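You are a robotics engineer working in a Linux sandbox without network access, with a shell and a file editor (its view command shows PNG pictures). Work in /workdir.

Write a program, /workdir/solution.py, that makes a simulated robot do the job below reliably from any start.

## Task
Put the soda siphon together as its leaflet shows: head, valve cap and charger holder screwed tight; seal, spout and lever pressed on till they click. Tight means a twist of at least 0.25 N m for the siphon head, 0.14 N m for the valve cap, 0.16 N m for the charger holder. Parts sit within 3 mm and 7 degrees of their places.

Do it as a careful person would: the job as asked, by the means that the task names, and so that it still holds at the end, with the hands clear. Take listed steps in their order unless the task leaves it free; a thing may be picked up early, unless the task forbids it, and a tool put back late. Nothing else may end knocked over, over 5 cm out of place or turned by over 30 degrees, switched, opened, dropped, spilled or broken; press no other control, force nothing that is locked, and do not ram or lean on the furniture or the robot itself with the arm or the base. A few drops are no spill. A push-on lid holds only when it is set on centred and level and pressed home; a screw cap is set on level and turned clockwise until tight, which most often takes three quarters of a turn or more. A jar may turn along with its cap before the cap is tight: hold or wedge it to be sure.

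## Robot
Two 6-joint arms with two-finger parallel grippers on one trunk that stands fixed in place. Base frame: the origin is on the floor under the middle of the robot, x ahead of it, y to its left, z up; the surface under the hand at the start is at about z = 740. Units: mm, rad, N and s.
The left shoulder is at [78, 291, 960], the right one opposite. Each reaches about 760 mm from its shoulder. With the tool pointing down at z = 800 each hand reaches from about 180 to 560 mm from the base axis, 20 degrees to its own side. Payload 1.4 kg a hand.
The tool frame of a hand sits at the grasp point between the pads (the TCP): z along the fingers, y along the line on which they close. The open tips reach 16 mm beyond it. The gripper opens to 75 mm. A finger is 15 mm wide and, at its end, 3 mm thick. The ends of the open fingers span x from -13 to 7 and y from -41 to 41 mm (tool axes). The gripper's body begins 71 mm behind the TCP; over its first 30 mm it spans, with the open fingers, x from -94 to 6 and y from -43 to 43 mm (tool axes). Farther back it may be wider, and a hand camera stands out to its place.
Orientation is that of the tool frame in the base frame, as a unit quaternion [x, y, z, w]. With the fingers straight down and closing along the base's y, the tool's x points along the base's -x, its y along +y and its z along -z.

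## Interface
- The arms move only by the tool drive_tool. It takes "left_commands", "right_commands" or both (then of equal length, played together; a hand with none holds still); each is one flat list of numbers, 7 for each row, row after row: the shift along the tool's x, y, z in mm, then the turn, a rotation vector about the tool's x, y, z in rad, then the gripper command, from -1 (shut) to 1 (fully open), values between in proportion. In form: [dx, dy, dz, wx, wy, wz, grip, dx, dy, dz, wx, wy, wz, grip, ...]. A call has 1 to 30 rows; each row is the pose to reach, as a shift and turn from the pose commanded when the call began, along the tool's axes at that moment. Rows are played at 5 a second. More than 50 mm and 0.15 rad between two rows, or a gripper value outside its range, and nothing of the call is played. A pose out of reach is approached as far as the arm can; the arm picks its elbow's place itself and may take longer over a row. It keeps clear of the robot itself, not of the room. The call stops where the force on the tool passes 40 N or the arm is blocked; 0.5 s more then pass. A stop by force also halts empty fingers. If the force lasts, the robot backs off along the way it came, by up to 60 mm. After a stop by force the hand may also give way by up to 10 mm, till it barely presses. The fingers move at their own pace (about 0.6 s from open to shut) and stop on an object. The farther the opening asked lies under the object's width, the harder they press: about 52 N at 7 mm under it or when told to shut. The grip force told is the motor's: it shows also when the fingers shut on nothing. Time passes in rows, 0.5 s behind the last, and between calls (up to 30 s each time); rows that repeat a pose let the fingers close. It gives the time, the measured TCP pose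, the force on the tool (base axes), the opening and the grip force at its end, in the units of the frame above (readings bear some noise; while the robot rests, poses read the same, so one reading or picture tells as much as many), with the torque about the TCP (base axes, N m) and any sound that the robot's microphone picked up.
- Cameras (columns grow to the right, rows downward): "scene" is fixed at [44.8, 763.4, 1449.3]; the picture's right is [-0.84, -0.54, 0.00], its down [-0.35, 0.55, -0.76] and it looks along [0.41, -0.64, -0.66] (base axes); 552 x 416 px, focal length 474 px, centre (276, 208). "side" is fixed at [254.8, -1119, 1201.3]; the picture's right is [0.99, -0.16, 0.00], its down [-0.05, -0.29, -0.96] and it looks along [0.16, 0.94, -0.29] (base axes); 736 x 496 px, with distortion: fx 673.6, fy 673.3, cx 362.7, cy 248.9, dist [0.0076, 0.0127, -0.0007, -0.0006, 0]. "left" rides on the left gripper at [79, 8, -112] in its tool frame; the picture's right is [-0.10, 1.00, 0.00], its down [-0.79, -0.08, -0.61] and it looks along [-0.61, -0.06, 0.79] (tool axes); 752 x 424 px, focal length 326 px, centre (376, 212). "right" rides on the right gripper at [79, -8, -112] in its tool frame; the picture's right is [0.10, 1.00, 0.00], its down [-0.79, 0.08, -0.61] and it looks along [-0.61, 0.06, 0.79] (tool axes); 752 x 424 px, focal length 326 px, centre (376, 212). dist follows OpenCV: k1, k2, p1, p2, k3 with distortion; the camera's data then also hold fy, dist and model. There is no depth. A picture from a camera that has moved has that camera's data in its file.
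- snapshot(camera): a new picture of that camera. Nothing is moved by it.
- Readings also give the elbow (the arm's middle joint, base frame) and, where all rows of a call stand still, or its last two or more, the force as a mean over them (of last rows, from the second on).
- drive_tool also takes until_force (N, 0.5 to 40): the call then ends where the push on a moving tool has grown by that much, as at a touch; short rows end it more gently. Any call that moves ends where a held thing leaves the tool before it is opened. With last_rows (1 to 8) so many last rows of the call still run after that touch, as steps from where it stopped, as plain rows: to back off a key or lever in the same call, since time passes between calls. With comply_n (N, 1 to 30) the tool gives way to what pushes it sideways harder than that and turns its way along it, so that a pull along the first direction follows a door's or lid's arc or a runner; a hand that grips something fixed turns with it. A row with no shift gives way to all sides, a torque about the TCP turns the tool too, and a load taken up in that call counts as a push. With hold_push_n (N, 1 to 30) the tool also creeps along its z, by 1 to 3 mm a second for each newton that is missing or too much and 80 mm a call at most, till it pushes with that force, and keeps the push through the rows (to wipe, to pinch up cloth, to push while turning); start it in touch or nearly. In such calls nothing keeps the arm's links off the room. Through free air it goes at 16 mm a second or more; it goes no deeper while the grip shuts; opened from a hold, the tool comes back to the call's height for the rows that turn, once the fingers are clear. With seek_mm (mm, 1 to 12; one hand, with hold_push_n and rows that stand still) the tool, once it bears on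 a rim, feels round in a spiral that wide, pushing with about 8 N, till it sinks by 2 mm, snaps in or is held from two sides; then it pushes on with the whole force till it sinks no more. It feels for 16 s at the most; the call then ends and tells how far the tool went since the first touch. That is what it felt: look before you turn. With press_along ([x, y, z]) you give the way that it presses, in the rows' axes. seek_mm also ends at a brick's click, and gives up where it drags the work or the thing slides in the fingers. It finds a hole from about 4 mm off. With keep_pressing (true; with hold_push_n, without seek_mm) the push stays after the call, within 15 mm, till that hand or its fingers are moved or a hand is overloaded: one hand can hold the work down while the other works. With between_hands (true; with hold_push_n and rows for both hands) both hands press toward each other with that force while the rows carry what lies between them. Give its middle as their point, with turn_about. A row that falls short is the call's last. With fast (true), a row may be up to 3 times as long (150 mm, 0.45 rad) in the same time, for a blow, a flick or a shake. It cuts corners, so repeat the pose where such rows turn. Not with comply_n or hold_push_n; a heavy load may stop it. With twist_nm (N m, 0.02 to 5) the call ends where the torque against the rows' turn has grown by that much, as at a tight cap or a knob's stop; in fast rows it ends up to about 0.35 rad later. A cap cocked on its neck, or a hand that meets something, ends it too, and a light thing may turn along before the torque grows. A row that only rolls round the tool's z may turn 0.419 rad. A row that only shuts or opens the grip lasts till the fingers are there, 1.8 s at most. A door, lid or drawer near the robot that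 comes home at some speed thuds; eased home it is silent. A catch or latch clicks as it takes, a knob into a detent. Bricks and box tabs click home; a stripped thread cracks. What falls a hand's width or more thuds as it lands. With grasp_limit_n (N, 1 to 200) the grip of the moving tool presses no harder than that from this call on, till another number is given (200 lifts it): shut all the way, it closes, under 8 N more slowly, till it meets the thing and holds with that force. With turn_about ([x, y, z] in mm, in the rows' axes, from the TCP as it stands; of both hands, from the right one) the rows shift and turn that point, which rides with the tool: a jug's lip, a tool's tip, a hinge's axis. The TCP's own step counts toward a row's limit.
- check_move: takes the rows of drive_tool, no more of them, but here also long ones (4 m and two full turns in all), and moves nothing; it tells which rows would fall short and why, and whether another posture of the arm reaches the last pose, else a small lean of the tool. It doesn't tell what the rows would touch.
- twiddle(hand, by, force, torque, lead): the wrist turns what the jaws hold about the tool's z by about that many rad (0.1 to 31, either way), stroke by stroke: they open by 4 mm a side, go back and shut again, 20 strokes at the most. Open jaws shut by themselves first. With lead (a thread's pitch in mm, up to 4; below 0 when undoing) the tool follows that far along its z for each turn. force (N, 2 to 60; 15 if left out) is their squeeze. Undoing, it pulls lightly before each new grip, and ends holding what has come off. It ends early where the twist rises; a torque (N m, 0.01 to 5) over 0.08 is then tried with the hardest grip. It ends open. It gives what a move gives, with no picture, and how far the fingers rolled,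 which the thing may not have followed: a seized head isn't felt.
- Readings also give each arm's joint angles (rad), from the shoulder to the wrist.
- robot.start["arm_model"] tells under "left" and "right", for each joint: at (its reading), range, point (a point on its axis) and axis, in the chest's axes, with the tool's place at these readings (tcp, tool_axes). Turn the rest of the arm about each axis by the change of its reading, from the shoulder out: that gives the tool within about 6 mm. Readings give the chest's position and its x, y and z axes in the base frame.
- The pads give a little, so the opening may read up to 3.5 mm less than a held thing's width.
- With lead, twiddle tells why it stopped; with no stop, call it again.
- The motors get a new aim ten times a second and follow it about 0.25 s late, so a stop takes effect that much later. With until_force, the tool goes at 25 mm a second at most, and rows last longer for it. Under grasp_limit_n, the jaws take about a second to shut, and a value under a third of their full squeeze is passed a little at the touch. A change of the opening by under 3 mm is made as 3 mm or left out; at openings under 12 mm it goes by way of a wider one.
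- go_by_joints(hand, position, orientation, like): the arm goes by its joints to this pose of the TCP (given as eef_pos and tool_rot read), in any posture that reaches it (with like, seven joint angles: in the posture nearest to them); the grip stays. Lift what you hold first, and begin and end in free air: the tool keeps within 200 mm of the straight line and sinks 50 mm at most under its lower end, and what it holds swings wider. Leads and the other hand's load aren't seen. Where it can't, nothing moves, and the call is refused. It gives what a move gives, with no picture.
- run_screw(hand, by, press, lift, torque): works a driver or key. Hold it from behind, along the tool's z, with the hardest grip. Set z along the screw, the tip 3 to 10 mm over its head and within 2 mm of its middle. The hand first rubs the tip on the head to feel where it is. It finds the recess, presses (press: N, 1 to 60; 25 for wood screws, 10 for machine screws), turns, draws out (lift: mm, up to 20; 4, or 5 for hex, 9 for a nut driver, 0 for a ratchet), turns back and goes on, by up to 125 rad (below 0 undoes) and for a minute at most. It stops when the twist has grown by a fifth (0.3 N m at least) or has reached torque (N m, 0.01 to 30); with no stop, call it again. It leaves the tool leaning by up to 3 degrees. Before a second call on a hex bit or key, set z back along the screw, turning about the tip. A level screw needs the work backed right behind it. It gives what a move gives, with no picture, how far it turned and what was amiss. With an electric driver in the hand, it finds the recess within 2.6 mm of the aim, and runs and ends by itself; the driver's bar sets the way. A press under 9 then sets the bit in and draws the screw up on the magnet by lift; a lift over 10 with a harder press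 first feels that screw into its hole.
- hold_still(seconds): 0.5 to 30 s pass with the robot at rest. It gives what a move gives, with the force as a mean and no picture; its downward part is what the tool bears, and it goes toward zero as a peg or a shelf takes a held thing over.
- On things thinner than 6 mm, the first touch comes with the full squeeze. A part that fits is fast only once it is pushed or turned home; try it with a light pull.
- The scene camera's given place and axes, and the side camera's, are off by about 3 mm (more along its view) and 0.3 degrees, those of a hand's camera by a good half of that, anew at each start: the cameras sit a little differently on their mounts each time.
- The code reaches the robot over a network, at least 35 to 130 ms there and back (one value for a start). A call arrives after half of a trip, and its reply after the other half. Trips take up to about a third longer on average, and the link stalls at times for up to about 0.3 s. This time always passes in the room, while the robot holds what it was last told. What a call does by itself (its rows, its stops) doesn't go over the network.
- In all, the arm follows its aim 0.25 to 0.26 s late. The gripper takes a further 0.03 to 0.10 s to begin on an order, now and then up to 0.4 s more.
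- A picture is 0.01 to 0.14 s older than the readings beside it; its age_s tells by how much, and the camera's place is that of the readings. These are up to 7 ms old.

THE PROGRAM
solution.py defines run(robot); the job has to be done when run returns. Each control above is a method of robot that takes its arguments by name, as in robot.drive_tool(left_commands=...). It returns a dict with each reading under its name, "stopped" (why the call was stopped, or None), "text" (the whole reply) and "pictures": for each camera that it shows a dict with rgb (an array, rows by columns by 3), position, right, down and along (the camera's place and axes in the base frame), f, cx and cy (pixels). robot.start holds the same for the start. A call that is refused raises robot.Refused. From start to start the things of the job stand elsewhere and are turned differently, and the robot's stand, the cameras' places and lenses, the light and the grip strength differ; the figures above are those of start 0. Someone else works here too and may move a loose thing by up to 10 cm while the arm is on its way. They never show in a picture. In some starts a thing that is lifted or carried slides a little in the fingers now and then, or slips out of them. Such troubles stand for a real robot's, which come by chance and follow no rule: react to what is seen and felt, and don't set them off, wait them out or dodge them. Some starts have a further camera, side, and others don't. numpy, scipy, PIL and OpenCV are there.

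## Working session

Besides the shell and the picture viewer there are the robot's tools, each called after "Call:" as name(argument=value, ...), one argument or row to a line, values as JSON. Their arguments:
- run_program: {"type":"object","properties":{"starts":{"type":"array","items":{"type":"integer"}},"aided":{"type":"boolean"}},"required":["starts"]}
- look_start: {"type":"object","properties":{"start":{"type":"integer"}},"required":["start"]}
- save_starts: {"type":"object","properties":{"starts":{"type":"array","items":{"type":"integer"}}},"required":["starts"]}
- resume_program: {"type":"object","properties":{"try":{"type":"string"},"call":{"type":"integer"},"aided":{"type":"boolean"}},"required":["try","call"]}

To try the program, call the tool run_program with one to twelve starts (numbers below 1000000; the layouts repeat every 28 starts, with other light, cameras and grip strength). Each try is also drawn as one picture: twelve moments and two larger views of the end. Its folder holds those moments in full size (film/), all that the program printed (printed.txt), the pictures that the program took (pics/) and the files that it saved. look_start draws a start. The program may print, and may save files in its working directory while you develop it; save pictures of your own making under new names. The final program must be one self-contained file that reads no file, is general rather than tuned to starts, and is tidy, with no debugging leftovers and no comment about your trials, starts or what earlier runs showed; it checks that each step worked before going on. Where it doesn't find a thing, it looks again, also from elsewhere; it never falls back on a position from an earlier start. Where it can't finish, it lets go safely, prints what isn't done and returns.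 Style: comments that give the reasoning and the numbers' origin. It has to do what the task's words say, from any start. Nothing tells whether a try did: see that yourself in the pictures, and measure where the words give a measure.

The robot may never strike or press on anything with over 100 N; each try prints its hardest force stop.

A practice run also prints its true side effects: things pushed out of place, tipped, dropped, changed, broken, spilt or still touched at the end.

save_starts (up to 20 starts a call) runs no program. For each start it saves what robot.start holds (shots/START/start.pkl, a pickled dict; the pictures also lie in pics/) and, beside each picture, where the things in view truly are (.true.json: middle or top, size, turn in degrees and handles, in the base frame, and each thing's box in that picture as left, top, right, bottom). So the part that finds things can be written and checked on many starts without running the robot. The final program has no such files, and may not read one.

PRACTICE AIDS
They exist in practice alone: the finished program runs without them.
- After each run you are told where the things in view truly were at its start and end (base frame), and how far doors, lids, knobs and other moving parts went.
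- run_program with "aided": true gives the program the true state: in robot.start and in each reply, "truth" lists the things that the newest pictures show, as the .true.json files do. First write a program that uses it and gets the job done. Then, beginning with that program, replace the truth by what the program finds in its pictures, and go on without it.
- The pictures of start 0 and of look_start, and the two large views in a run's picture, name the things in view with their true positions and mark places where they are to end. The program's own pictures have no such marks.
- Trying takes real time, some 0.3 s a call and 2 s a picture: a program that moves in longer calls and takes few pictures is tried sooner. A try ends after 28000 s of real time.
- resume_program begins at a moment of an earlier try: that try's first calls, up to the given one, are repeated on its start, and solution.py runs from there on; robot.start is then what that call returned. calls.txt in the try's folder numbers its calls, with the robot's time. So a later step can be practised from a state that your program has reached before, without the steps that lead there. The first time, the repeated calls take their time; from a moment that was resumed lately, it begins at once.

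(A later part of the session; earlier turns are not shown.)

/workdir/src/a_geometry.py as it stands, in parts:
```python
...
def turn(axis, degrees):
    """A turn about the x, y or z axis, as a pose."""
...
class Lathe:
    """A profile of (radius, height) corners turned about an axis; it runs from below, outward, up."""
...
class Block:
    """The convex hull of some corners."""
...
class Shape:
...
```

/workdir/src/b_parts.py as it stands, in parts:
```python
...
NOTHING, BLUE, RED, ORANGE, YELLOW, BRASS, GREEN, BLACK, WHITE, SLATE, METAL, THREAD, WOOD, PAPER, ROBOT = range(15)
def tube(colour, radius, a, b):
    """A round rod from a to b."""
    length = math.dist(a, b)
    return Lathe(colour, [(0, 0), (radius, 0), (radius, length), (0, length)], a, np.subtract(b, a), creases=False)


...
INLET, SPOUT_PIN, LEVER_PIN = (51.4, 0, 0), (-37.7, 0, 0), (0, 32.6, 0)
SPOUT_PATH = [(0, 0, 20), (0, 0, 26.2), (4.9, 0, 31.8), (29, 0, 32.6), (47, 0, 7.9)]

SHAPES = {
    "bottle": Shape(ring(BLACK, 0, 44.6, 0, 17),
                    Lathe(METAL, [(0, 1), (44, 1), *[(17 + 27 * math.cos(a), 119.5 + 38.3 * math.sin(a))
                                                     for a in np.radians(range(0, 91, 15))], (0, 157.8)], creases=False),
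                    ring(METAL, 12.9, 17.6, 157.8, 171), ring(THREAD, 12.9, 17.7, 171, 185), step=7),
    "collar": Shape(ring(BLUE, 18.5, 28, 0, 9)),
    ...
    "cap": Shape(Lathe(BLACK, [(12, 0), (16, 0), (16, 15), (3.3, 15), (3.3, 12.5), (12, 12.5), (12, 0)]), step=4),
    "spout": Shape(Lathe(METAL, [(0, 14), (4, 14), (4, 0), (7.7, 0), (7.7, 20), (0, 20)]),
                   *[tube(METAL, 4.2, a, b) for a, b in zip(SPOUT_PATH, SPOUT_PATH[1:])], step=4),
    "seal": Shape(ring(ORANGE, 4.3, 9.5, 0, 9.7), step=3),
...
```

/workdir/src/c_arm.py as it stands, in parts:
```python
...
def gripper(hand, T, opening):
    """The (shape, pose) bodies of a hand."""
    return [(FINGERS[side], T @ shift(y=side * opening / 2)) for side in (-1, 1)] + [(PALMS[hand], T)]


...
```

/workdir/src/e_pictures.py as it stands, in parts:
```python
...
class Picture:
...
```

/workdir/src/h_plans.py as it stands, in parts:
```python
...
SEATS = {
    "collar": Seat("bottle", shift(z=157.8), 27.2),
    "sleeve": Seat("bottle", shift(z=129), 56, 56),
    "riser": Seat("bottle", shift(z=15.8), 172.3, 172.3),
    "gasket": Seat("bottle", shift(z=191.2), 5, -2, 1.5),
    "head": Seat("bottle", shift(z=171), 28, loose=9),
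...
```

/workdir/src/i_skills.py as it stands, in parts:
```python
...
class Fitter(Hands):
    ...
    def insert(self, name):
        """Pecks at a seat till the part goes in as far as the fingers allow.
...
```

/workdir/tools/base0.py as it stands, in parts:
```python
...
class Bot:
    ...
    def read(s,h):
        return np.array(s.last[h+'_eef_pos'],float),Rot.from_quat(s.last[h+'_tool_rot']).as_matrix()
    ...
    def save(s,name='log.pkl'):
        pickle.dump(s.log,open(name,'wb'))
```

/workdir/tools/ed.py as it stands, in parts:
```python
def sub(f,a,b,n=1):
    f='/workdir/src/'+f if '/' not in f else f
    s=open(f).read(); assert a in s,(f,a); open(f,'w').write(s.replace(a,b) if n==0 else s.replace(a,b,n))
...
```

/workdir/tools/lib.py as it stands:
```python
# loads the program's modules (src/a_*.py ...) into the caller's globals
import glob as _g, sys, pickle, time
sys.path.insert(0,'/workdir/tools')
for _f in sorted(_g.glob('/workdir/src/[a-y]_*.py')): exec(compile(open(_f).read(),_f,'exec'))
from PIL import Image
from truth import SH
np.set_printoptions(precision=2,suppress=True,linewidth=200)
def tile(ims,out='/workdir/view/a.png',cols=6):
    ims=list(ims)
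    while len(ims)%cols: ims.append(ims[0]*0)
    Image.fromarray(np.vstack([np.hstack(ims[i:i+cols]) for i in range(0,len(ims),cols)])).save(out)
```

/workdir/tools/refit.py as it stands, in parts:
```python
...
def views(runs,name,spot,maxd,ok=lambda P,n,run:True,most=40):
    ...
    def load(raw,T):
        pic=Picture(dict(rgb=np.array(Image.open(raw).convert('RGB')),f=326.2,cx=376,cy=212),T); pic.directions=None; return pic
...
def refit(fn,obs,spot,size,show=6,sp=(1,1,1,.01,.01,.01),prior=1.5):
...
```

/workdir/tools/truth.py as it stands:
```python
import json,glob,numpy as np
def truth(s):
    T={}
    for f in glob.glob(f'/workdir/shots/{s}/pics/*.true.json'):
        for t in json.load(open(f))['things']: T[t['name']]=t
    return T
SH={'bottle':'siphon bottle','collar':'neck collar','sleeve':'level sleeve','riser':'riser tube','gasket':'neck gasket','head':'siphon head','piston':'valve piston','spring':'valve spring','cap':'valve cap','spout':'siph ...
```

```bash
cd /workdir; export OPENBLAS_NUM_THREADS=1; cat > /tmp/e7.py <<'E'
exec(open('/workdir/tools/refit.py').read())
def spout(rc=7.7,hc=20,rt=4.2,z1=26.2,x2=4.9,z2=31.8,x3=29,z3=32.6,x4=48.2,z4=6.2):
    path=[(0,0,hc),(0,0,z1),(x2,0,z2),(x3,0,z3),(x4,0,z4)]
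    return Shape(Lathe(METAL,[(0,14),(4,14),(4,0),(rc,0),(rc,hc),(0,hc)]),*[tube(METAL,rt,a,b) for a,b in zip(path,path[1:])],step=4)
obs=[]
for run,yaw,ns in (('046_start2902',3,(1225,1260,1332,1357,1404,1441,1463,1488,1489,1514,1518,1519,1545,1559)),('046_start2903',0,(919,986,1022,1038,1126,1228,1257,1260,1275,1276,1288,1297,1303,1316,1317,1342,1343))):
    for n in ns:
        hand,T,P,G,seen=pickle.load(open(f'/workdir/runs/{run}/o{n:04d}.pkl','rb'))[:5]
        pic=Picture(dict(rgb=np.array(Image.open(f'/workdir/runs/{run}/r{n:04d}.png').convert('RGB')),f=326.2,cx=376,cy=212),T); pic.directions=None
        others=[(SHAPES[o],P[o]) for o in P if o!='spout']+[b for h in G for b in gripper(h,*G[h])]
        obs.append((pic,P['head']@SEATS['spout'].T@turn('z',yaw),others,f'{run[-4:]}:{n}'))
ims=refit(spout,obs,(24,0,18),75,show=12,sp=(.5,.5,.4,.004,.004,.015),prior=2)
Image.fromarray(np.vstack([np.hstack(ims[i:i+4]) for i in (0,4,8)])).save('/workdir/view/a.png')
E
rm -f view/a.png; python /tmp/e7.py
```

```text
31 views rc=7.74 hc=19.41 rt=4.20 z1=26.20 x2=4.12 z2=31.73 x3=29.24 z3=32.02 x4=47.51 z4=6.25 rms 0.31
```

View /workdir/view/a.png

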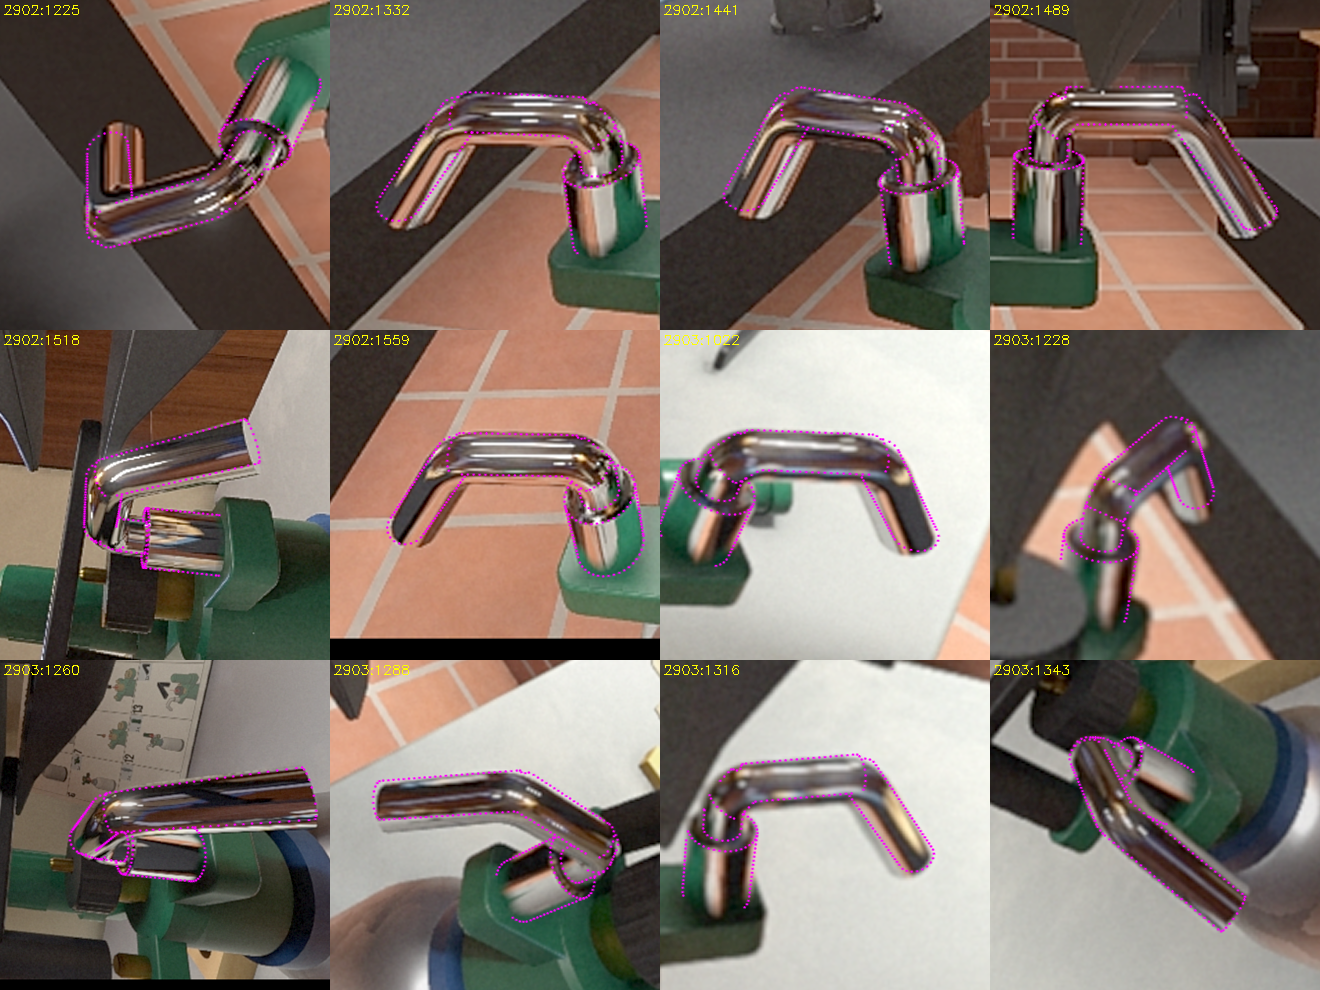

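```bash
cd /workdir; export OPENBLAS_NUM_THREADS=1; python - <<'E'
import sys; sys.path.insert(0,'tools')
from truth import truth
for s in (0,1,2,3): print({k:v for k,v in truth(s)['siphon spout'].items() if k not in('name',)})
E
sed -i 's/^def spout.*/def spout(rc=7.7,hc=19.5,rt=4.5,z1=25,x2=3,z2=30,x2b=8,z3=32,x3=25,x3b=31,z3b=28.3,x4=45.3,z4=5.3):/; s/    path=.*/    path=[(0,0,hc),(0,0,z1),(x2,0,z2),(x2b,0,z3),(x3,0,z3),(x3b,0,z3b),(x4,0,z4)]/' /tmp/e7.py; rm -f view/a.png; python /tmp/e7.py
```

```text
{'centre': [320.0, -51.0, 747.0], 'size': [59.0, 16.0, 37.0], 'yaw': -79.0, 'tilt': 92, 'foot_top_z': [736.0, 757.0], 'box': [182, 86, 232, 123]}
{'centre': [338.0, -243.0, 747.0], 'size': [59.0, 16.0, 37.0], 'yaw': -103.0, 'tilt': 92, 'foot_top_z': [736.0, 757.0]}
{'centre': [460.0, 48.0, 747.0], 'size': [59.0, 16.0, 37.0], 'yaw': -93.0, 'tilt': 92, 'foot_top_z': [736.0, 757.0], 'box': [265, 194, 305, 210]}
{'centre': [375.0, 5.0, 747.0], 'size': [59.0, 16.0, 37.0], 'yaw': -75.0, 'tilt': 92, 'foot_top_z': [736.0, 757.0], 'box': [174, 129, 220, 164]}
31 views rc=7.74 hc=19.27 rt=4.46 z1=25.09 x2=2.58 z2=30.29 x2b=7.72 z3=31.76 x3=24.98 x3b=30.76 z3b=28.18 x4=45.33 z4=4.99 rms 0.31
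```

View /workdir/view/a.png

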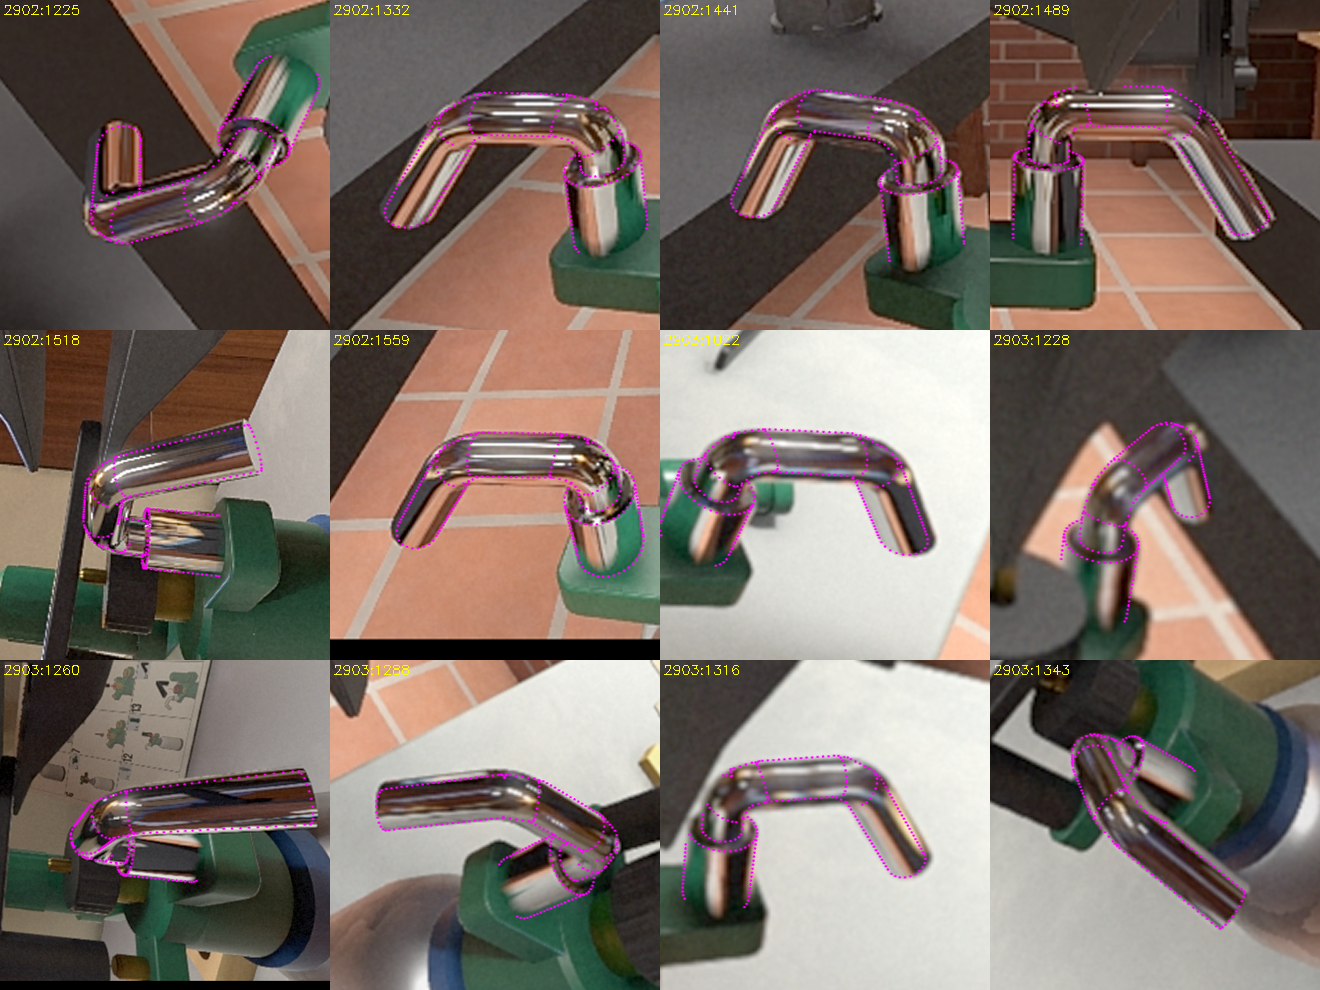

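```bash
cd /workdir; export OPENBLAS_NUM_THREADS=1; sed -n '/^class Lathe/,/^class Block/p' src/a_geometry.py; sed -n '/^class Outline/,$p' src/e_pictures.py
```

```text
class Lathe:
    """A profile of (radius, height) corners turned about an axis; it runs from below, outward, up."""

    def __init__(self, colour, profile, at=(0, 0, 0), axis=UP, creases=True):
        self.colour, self.profile = colour, np.array(profile, float)
        self.frame = pose(at, swing(UP, unit(np.array(axis, float))))
        self.size = math.hypot(2 * self.profile[:, 0].max(), np.ptp(self.profile[:, 1]))
        step = np.diff(self.profile, axis=0)
        slope = np.arctan2(step[:, 1], step[:, 0])
        bend = np.abs(wrap(np.degrees(slope - np.roll(slope, 1))))
        # Corners that bend by under 50 degrees are shaded smoothly and show only in the outline.
        self.rings = [(*c, step[i - 1], step[i], creases and bend[i] > 50)
                      for i, c in enumerate(self.profile[:-1]) if c[0] > 0]

    def cast(self, eye, rays):
        """Distance along each ray to the first of the cone faces."""
        eye = (eye - self.frame[:3, 3]) @ self.frame[:3, :3]
        rays = rays @ self.frame[:3, :3]
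        (r0, z0), (dr, dz) = self.profile[:-1].T, np.diff(self.profile, axis=0).T
        oo, od, rise = eye[:2] @ eye[:2], (rays[:, :2] @ eye[:2])[:, None], rays[:, 2:]
        dd = 1 - rise ** 2
        a, b = dz * r0 + dr * (eye[2] - z0), dr * rise
        best = np.full(len(rays), np.inf)
        with np.errstate(invalid="ignore", divide="ignore"):
            root = np.abs(dz) * np.sqrt(dz ** 2 * (od ** 2 - dd * oo) + dd * a * a - 2 * a * b * od + b * b * oo)
            for sign in (-1, 1):
                t = (a * b - dz ** 2 * od + sign * root) / (dz ** 2 * dd - b * b)
                r, z = np.sqrt(oo + t * (2 * od + t * dd)) - r0, eye[2] + t * rise - z0
                along = (r * dr + z * dz) / (dr ** 2 + dz ** 2)
                hit = (t > 0) & (along >= 0) & (along <= 1) & (np.abs(r * dz - z * dr) < 0.01)
                best = np.minimum(best, np.where(hit, t, np.inf).min(axis=1))
        return best

    def edges(self, eye, step):
        """Points and tangents of the rings and of the outline as seen from the eye."""
        eye = (eye - self.frame[:3, 3]) @ self.frame[:3, :3]
        found = [np.zeros((6, 0))]
        for r, z, before, after, crease in self.rings:
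            count = min(max(int(2 * np.pi * r / step), 8), 72)
            a = np.arange(count) * (2 * np.pi / count)
            c, s = np.cos(a), np.sin(a)
            out, up = eye[0] * c + eye[1] * s - r, eye[2] - z
            outline = (before[1] * out - before[0] * up) * (after[1] * out - after[0] * up) < 0
            found.append(np.array([r * c, r * s, 0 * a + z, -s, c, 0 * a])[:, outline | crease])
        for (r0, z0), (dr, dz) in zip(self.profile, np.diff(self.profile, axis=0)):
            reach, a, length = dz * math.hypot(eye[0], eye[1]), dz * r0 + dr * (eye[2] - z0), math.hypot(dr, dz)
            if reach > abs(a):
                count = min(max(int(length / step), 1), 40)
                share = (np.arange(count) + 0.5) / count
                for sign in (-1, 1):
                    at = math.atan2(eye[1], eye[0]) + sign * math.acos(a / reach)
                    c, s, r, one = math.cos(at), math.sin(at), r0 + share * dr, np.full(count, 1 / length)
                    found.append(np.array([r * c, r * s, z0 + share * dz, dr * c * one, dr * s * one, dz * one]))
        found = np.hstack(found).T
        return apply(self.frame, found[:, :3]), found[:, 3:] @ self.frame[:3, :3].T

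    def skin(self, step):
        """Points all over the surface, at most a step apart."""
        points = []
        for a, b in zip(self.profile, self.profile[1:]):
            for r, z in np.linspace(a, b, int(np.linalg.norm(b - a) / step) + 1, endpoint=False):
                at = np.linspace(0, 2 * np.pi, int(2 * np.pi * r / step) + 3, endpoint=False)
                points.append(np.c_[r * np.cos(at), r * np.sin(at), 0 * at + z])
        return apply(self.frame, np.vstack(points))


class Block:
class Outline:
    """The edges of a body that a picture should show, with the body's colour to either side of each."""

    def __init__(self, picture, shape, T, others):
        pixel = max(np.linalg.norm(apply(T, shape.middle) - picture.eye), 60) / picture.focus
        points, tangents = shape.edges(T, picture.eye, 2.5 * pixel)
        world = apply(T, points)
        uv = picture.project(world)
        ahead = picture.project(world + 0.1 * tangents @ T[:3, :3].T) - uv
        normals = unit(ahead[:, ::-1] * (-1, 1) + 1e-12)
        keep = picture.inside(uv) & (np.linalg.norm(ahead, axis=1) > 0.02 / pixel)
        points, uv, normals, far = points[keep], uv[keep], normals[keep], np.linalg.norm(world[keep] - picture.eye, axis=1)
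        rays = picture.rays(np.vstack([uv, uv - 1.5 * normals, uv + 1.5 * normals, uv - 4 * normals, uv + 4 * normals]))
        depth, colour = (a.reshape(3, -1) for a in shape.cast(T, picture.eye, rays[:3 * len(uv)]))
        behind, _ = cast(others, picture.eye, rays)
        behind = behind.reshape(5, -1)
        own = depth[0] > far - 0.3
        # Where two solids meet flush there is no edge, and the gripper's creases aren't modelled.
        with np.errstate(invalid="ignore"):
            flush = (colour[1] == colour[2]) & ((np.abs(depth[1] + depth[2] - 2 * far) < 0.4 * pixel) | (colour[1] == ROBOT))
        own &= ~flush & (colour[1:].max(axis=0) > 0)
        keep = own & (behind.min(axis=0) > far - 1.5)
        if (colour == WHITE).any():  # white on a burnt-out table has no edge to show
            keep &= sum(sample(picture.smooth, (uv + k * normals)[None])[0].max(axis=1) < 247 for k in (-2, 2)) > 0
        self.shown = keep.sum() / max(own.sum(), 1) * len(uv) / max(len(world), 1)
        self.points, self.uv, self.normals = points[keep], uv[keep], normals[keep]
        self.sides = (colour[1:] * (depth[1:] < behind[1:3])).T[keep]
        self.outward = (self.sides[:, 0] > 0) * 1.0 - (self.sides[:, 1] > 0)
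        self.weight = np.where(self.sides[:, 0] == self.sides[:, 1], 0.5, 1.0)

    def __len__(self):
        return len(self.points)


def agreement(picture, outline, uv, reach):
    """Edge and colour agreement (each up to 1) of an outline at these pixels, for all shifts within reach."""
    def summed(image, at, weights):
        at = np.round(at).astype(int)
        low, span = at.min(axis=0), 2 * reach + 1
        patch = cv2.warpAffine(image, np.c_[np.eye(2), reach - low], tuple((np.ptp(at, axis=0) + span).tolist()),
                               flags=cv2.INTER_NEAREST).astype(np.float32)
        u, v = (at - low).T
        windows = np.lib.stride_tricks.sliding_window_view(patch, (span, span), axis=(0, 1))[v, u]
        return np.tensordot(weights.astype(np.float32), windows, weights.ndim)

    (nu, nv), share = outline.normals.T, outline.weight / outline.weight.sum()
    edges = summed(picture.directions, uv, np.c_[nu * nu - nv * nv, 2 * nu * nv] * share[:, None])
    colours = np.zeros_like(edges)
    beside = uv[:, None] + outline.normals[:, None] * np.array([-1.5, 1.5])[:, None]
    for colour in set(outline.sides.ravel()) & set(picture.colours):
        within = outline.sides == colour
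        without = ~within & within[:, ::-1]
        weights = (within - without * within.sum() / max(without.sum(), 1)) / np.count_nonzero(outline.sides)
        colours += summed(picture.colours[colour], (beside + without[..., None] * (beside - uv[:, None]))[within | without],
                          weights[within | without])
    return edges, colours


class Fit:
    """The pose near T at which a shape best matches a picture, given the spread of its twist against the camera."""

    def __init__(self, picture, shape, T, spread, others):
        self.picture, self.shape, self.start, self.others = picture, shape, T, others
        values, vectors = np.linalg.eigh(spread)
        self.root = vectors * np.sqrt(np.maximum(values, 1e-12))
        self.T, self.off, self.edges, self.colour = T, np.zeros(6), 0.0, 0.0
        self.tinted = all(solid.colour in COLOURS for solid in shape.solids)
        self.outline = Outline(picture, shape, T, others)
        if len(self.outline) >= 8:
            self.search()
            self.refine()

    def at(self, off):
        """The pose for an offset told in sigmas."""
        return moved(self.start, self.root @ off)

    def search(self):
        """Tries all likely shifts in the picture, for a few of the likely turns and sizes."""
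        motion = self.picture.motion(self.start, self.outline.points) @ self.root
        slide = motion.mean(axis=0)
        _, sizes, ways = np.linalg.svd(slide)
        reach = int(min(3 * sizes[0] + 1, 70))
        _, bends, modes = np.linalg.svd((motion @ ways[2:].T).reshape(-1, 4) / math.sqrt(len(motion)), full_matrices=False)
        counts = np.minimum((bends[:2] * 1.2).astype(int), (6, 2))
        to_off = slide.T @ np.linalg.inv(slide @ slide.T + 0.1 * np.eye(2))
        offs = np.dstack(np.mgrid[-reach:reach + 1, -reach:reach + 1][::-1]) @ to_off.T
        best = -np.inf
        for steps in np.ndindex(*(2 * counts + 1)):
            bend = (steps - counts) / (counts + 0.5) * 2.7 @ modes[:2] @ ways[2:]
            uv = self.picture.project(apply(self.at(bend), self.outline.points))
            score = sum(agreement(self.picture, self.outline, uv, reach)) - 0.012 * ((offs + bend) ** 2).sum(axis=2)
            if score.max() > best:
                best, self.off = score.max(), bend + offs[np.unravel_index(score.argmax(), score.shape)]

    def refine(self):
        """Robust least squares on the edges nearby. Leaves the measurement as information and pull."""
        picture, nuisance = self.picture, np.zeros(4)
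        for step, reach in enumerate((3.5, 3, 2.5, 2, 1.5, 1.5)):
            self.T = self.at(self.off)
            if step in (0, 3):
                self.outline = outline = Outline(picture, self.shape, self.T, self.others)
                if len(outline) < 8:
                    return
            # Blur and light widen an outline by some 0.25 px and shift it by some 0.1 px, all its points alike.
            # The shape's size is known only to 0.6 mm, so it tells little about the distance.
            grown = ((outline.uv - outline.uv.mean(axis=0)) * outline.normals).sum(axis=1) / self.shape.radius
            extra = np.c_[0.25 * outline.outward, 0.1 * outline.normals, 0.6 * grown]
            uv = picture.project(apply(self.T, outline.points)) + outline.normals * (extra @ nuisance)[:, None]
            way, found = picture.find_edges(uv, outline.normals, reach)
            # Neighbouring points err alike, so an outline counts as 40 points of 0.3 px at the most.
            weight = outline.weight * found / (1 + (2.5 * way / reach) ** 2) ** 2 * min(1, 40 / len(uv)) / 0.3 ** 2
            J = np.c_[(picture.motion(self.T, outline.points) * outline.normals[..., None]).sum(axis=1), extra]
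            A = J.T @ (J * weight[:, None])
            b = J.T @ (weight * way) + A @ np.r_[self.root @ self.off, nuisance]
            out = A[:6, 6:] @ np.linalg.inv(A[6:, 6:] + np.eye(4))
            self.information, self.pull = A[:6, :6] - out @ A[6:, :6], b[:6] - out @ b[6:]
            self.off = np.linalg.solve(self.root.T @ self.information @ self.root + np.eye(6), self.root.T @ self.pull)
            nuisance = np.linalg.solve(A[6:, 6:] + np.eye(4), b[6:] - A[6:, :6] @ self.root @ self.off)
        self.T = self.at(self.off)
        self.edges = np.average(found * (np.abs(way) < 0.9), weights=outline.weight)
        self.colour = float(agreement(picture, outline, uv, 0)[1][0, 0])

    def apart(self):
        """The share of bare table just outside the outline."""
        outline = self.outline
        around = (outline.uv + 4 * outline.normals * outline.outward[:, None])[outline.outward != 0]
        around = around[np.isinf(self.shape.cast(self.T, self.picture.eye, self.picture.rays(around))[0])]
        u, v = np.clip(around, 0, self.picture.size - 1).astype(int).T
        return self.picture.bare[v, u].sum() / max(len(u), 1)
```

```bash
cd /workdir; export OPENBLAS_NUM_THREADS=1; sed -i 's/^def spout.*/def spout(rc=7.8,hc=19.3,rt=4.9,z1=25,x2=2.5,z2=29.8,x2b=7.5,z3=31.8,x3=26,x3b=31.5,z3b=28.8,x4=46.2,z4=5.5):/' /tmp/e7.py; rm -f view/a.png; python /tmp/e7.py
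```

```text
31 views rc=7.74 hc=19.18 rt=4.92 z1=24.92 x2=2.30 z2=29.31 x2b=7.53 z3=31.33 x3=25.78 x3b=31.40 z3b=28.46 x4=45.97 z4=5.37 rms 0.31
```

View /workdir/view/a.png

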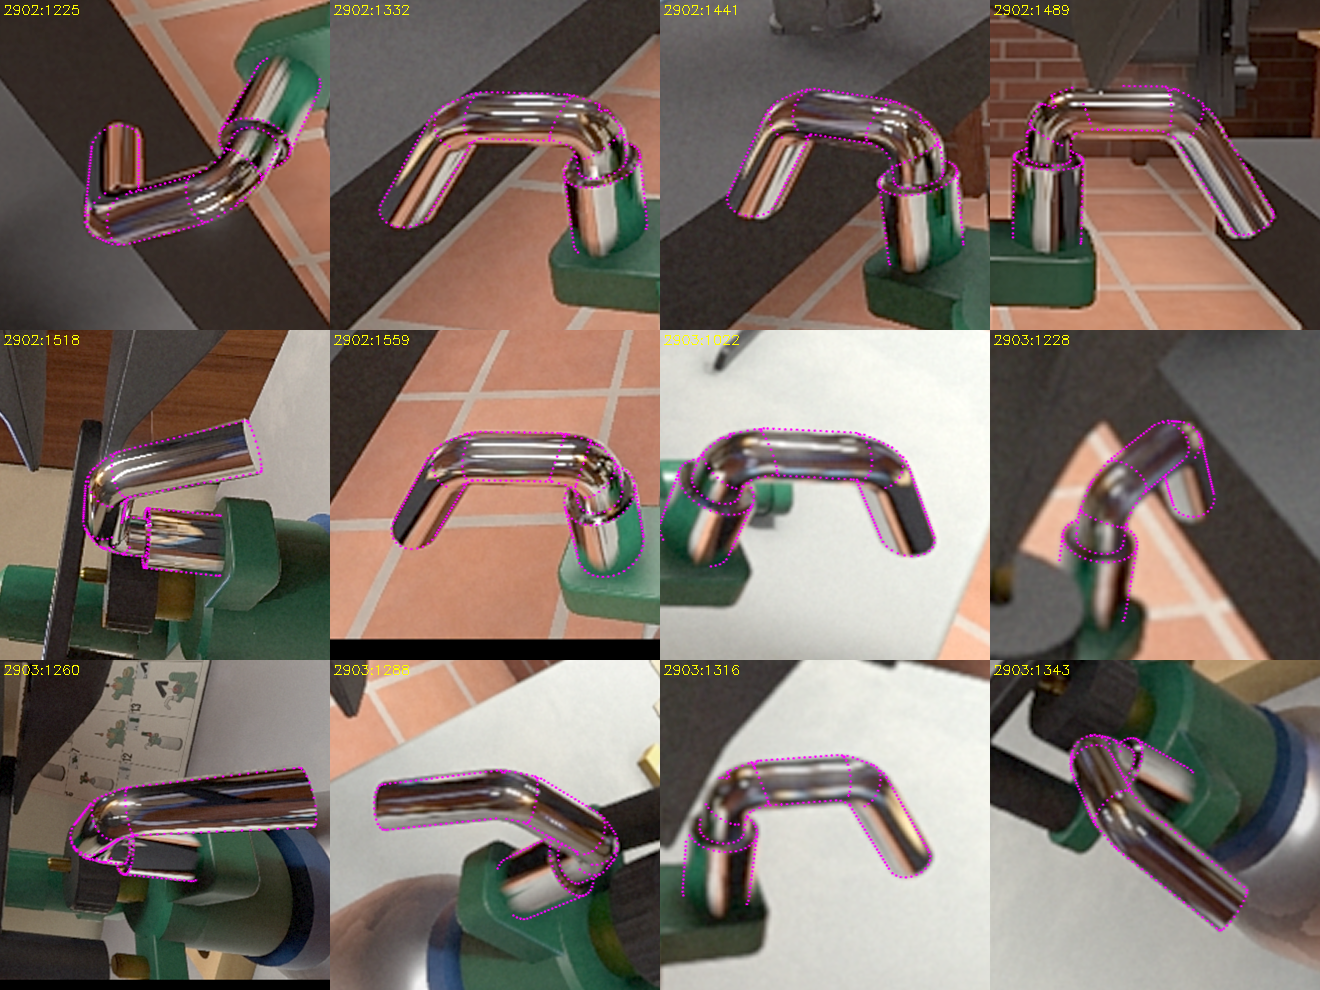

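```bash
cd /workdir; export OPENBLAS_NUM_THREADS=1; cat tools/ed.py; python - <<'E'
exec(open('/workdir/tools/ed.py').read())
sub('b_parts','SPOUT_PATH = [(0, 0, 20), (0, 0, 26.2), (4.9, 0, 31.8), (29, 0, 32.6), (47, 0, 7.9)]',
 'SPOUT_PATH = [(x, 0, z) for x, z in ((0, 19.2), (0, 24.9), (2.3, 29.3), (7.5, 31.4), (25.8, 31.4), (31.4, 28.5), (46, 5.4))]')
sub('b_parts','(7.7, 0), (7.7, 20), (0, 20)]),\n                   *[tube(METAL, 4.2,','(7.7, 0), (7.7, 19.2), (0, 19.2)]),\n                   *[tube(METAL, 4.9,')
E
python - <<'E'
import sys; sys.path.insert(0,'tools')
from truth import truth
for k,v in truth(1).items(): print(k,v['size'],v['tilt'],v['foot_top_z'])
E
cat > /tmp/e8.py <<'E'
exec(open('/workdir/tools/refit.py').read())
def lever(r=7.9,h=44,w0=7,x1=73,w1=10.3,x2=77,w2=6.2,za=37.4,zb=43.8,zc=37.4,zd=43.8):
    return Shape(Lathe(BLACK,[(0,14),(4,14),(4,0),(r,0),(r,h),(0,h)]),Block(BLACK,[(x,side*w,z) for x,w,zs in ((0,w0,(za,zb)),(x1,w1,(zc,zd)),(x2,w2,(zc,zd))) for side in(-1,1) for z in zs]),step=4)
obs=views(['046_start2902','046_start2903'],'lever',(35,0,30),260,lambda P,n,run: (n>1463 if '2902' in run else n>1228),most=40)
ims=refit(lever,obs,(35,0,28),115,show=12,sp=(1,1,1,.03,.03,.03),prior=1)
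Image.fromarray(np.vstack([np.hstack(ims[i:i+4]) for i in (0,4,8)])).save('/workdir/view/a.png')
E
rm -f view/a.png; python /tmp/e8.py
```

```text
def sub(f,a,b,n=1):
    f='/workdir/src/'+f if '/' not in f else f
    s=open(f).read(); assert a in s,(f,a); open(f,'w').write(s.replace(a,b) if n==0 else s.replace(a,b,n))
def between(f,a,b,new):
    "replaces from the start of a up to (not including) b"
    f='/workdir/src/'+f if '/' not in f else f
    s=open(f).read(); i=s.index(a); j=s.index(b,i+1) if b else len(s); open(f,'w').write(s[:i]+new+s[j:])
siphon bottle [89.0, 89.0, 185.0] 0 [740.0, 925.0]
neck collar [56.0, 56.0, 9.0] 0 [740.0, 749.0]
level sleeve [35.0, 35.0, 59.0] 0 [740.0, 799.0]
riser tube [32.0, 32.0, 180.0] 86 [724.0, 775.0]
neck gasket [34.0, 34.0, 6.0] 0 [740.0, 746.0]
valve piston [13.0, 13.0, 36.0] 0 [740.0, 776.0]
valve spring [12.0, 12.0, 13.0] 0 [740.0, 753.0]
gas charger [18.0, 18.0, 64.0] 0 [740.0, 804.0]
siphon head [117.0, 68.0, 62.0] 0 [740.0, 802.0]
valve cap [32.0, 32.0, 15.0] 0 [740.0, 755.0]
inlet seal [19.0, 19.0, 10.0] 0 [740.0, 750.0]
charger holder [35.0, 33.0, 73.0] 92 [738.0, 774.0]
siphon spout [59.0, 16.0, 37.0] 92 [736.0, 757.0]
siphon lever [21.0, 86.0, 44.0] 90 [737.0, 762.0]
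walnut fudge bar [125.0, 44.0, 17.0] 0 [740.0, 757.0]
40 views r=7.76 h=43.91 w0=6.96 x1=73.50 w1=10.34 x2=77.10 w2=6.26 za=37.07 zb=43.77 zc=37.18 zd=43.63 rms 0.23Traceback (most recent call last):
  File "<stdin>", line 2, in <module>
  File "<string>", line 3, in sub
FileNotFoundError: [Errno 2] No such file or directory: '/workdir/src/b_parts'
Traceback (most recent call last):
  File "<stdin>", line 3, in <module>
KeyError: 'size'
```

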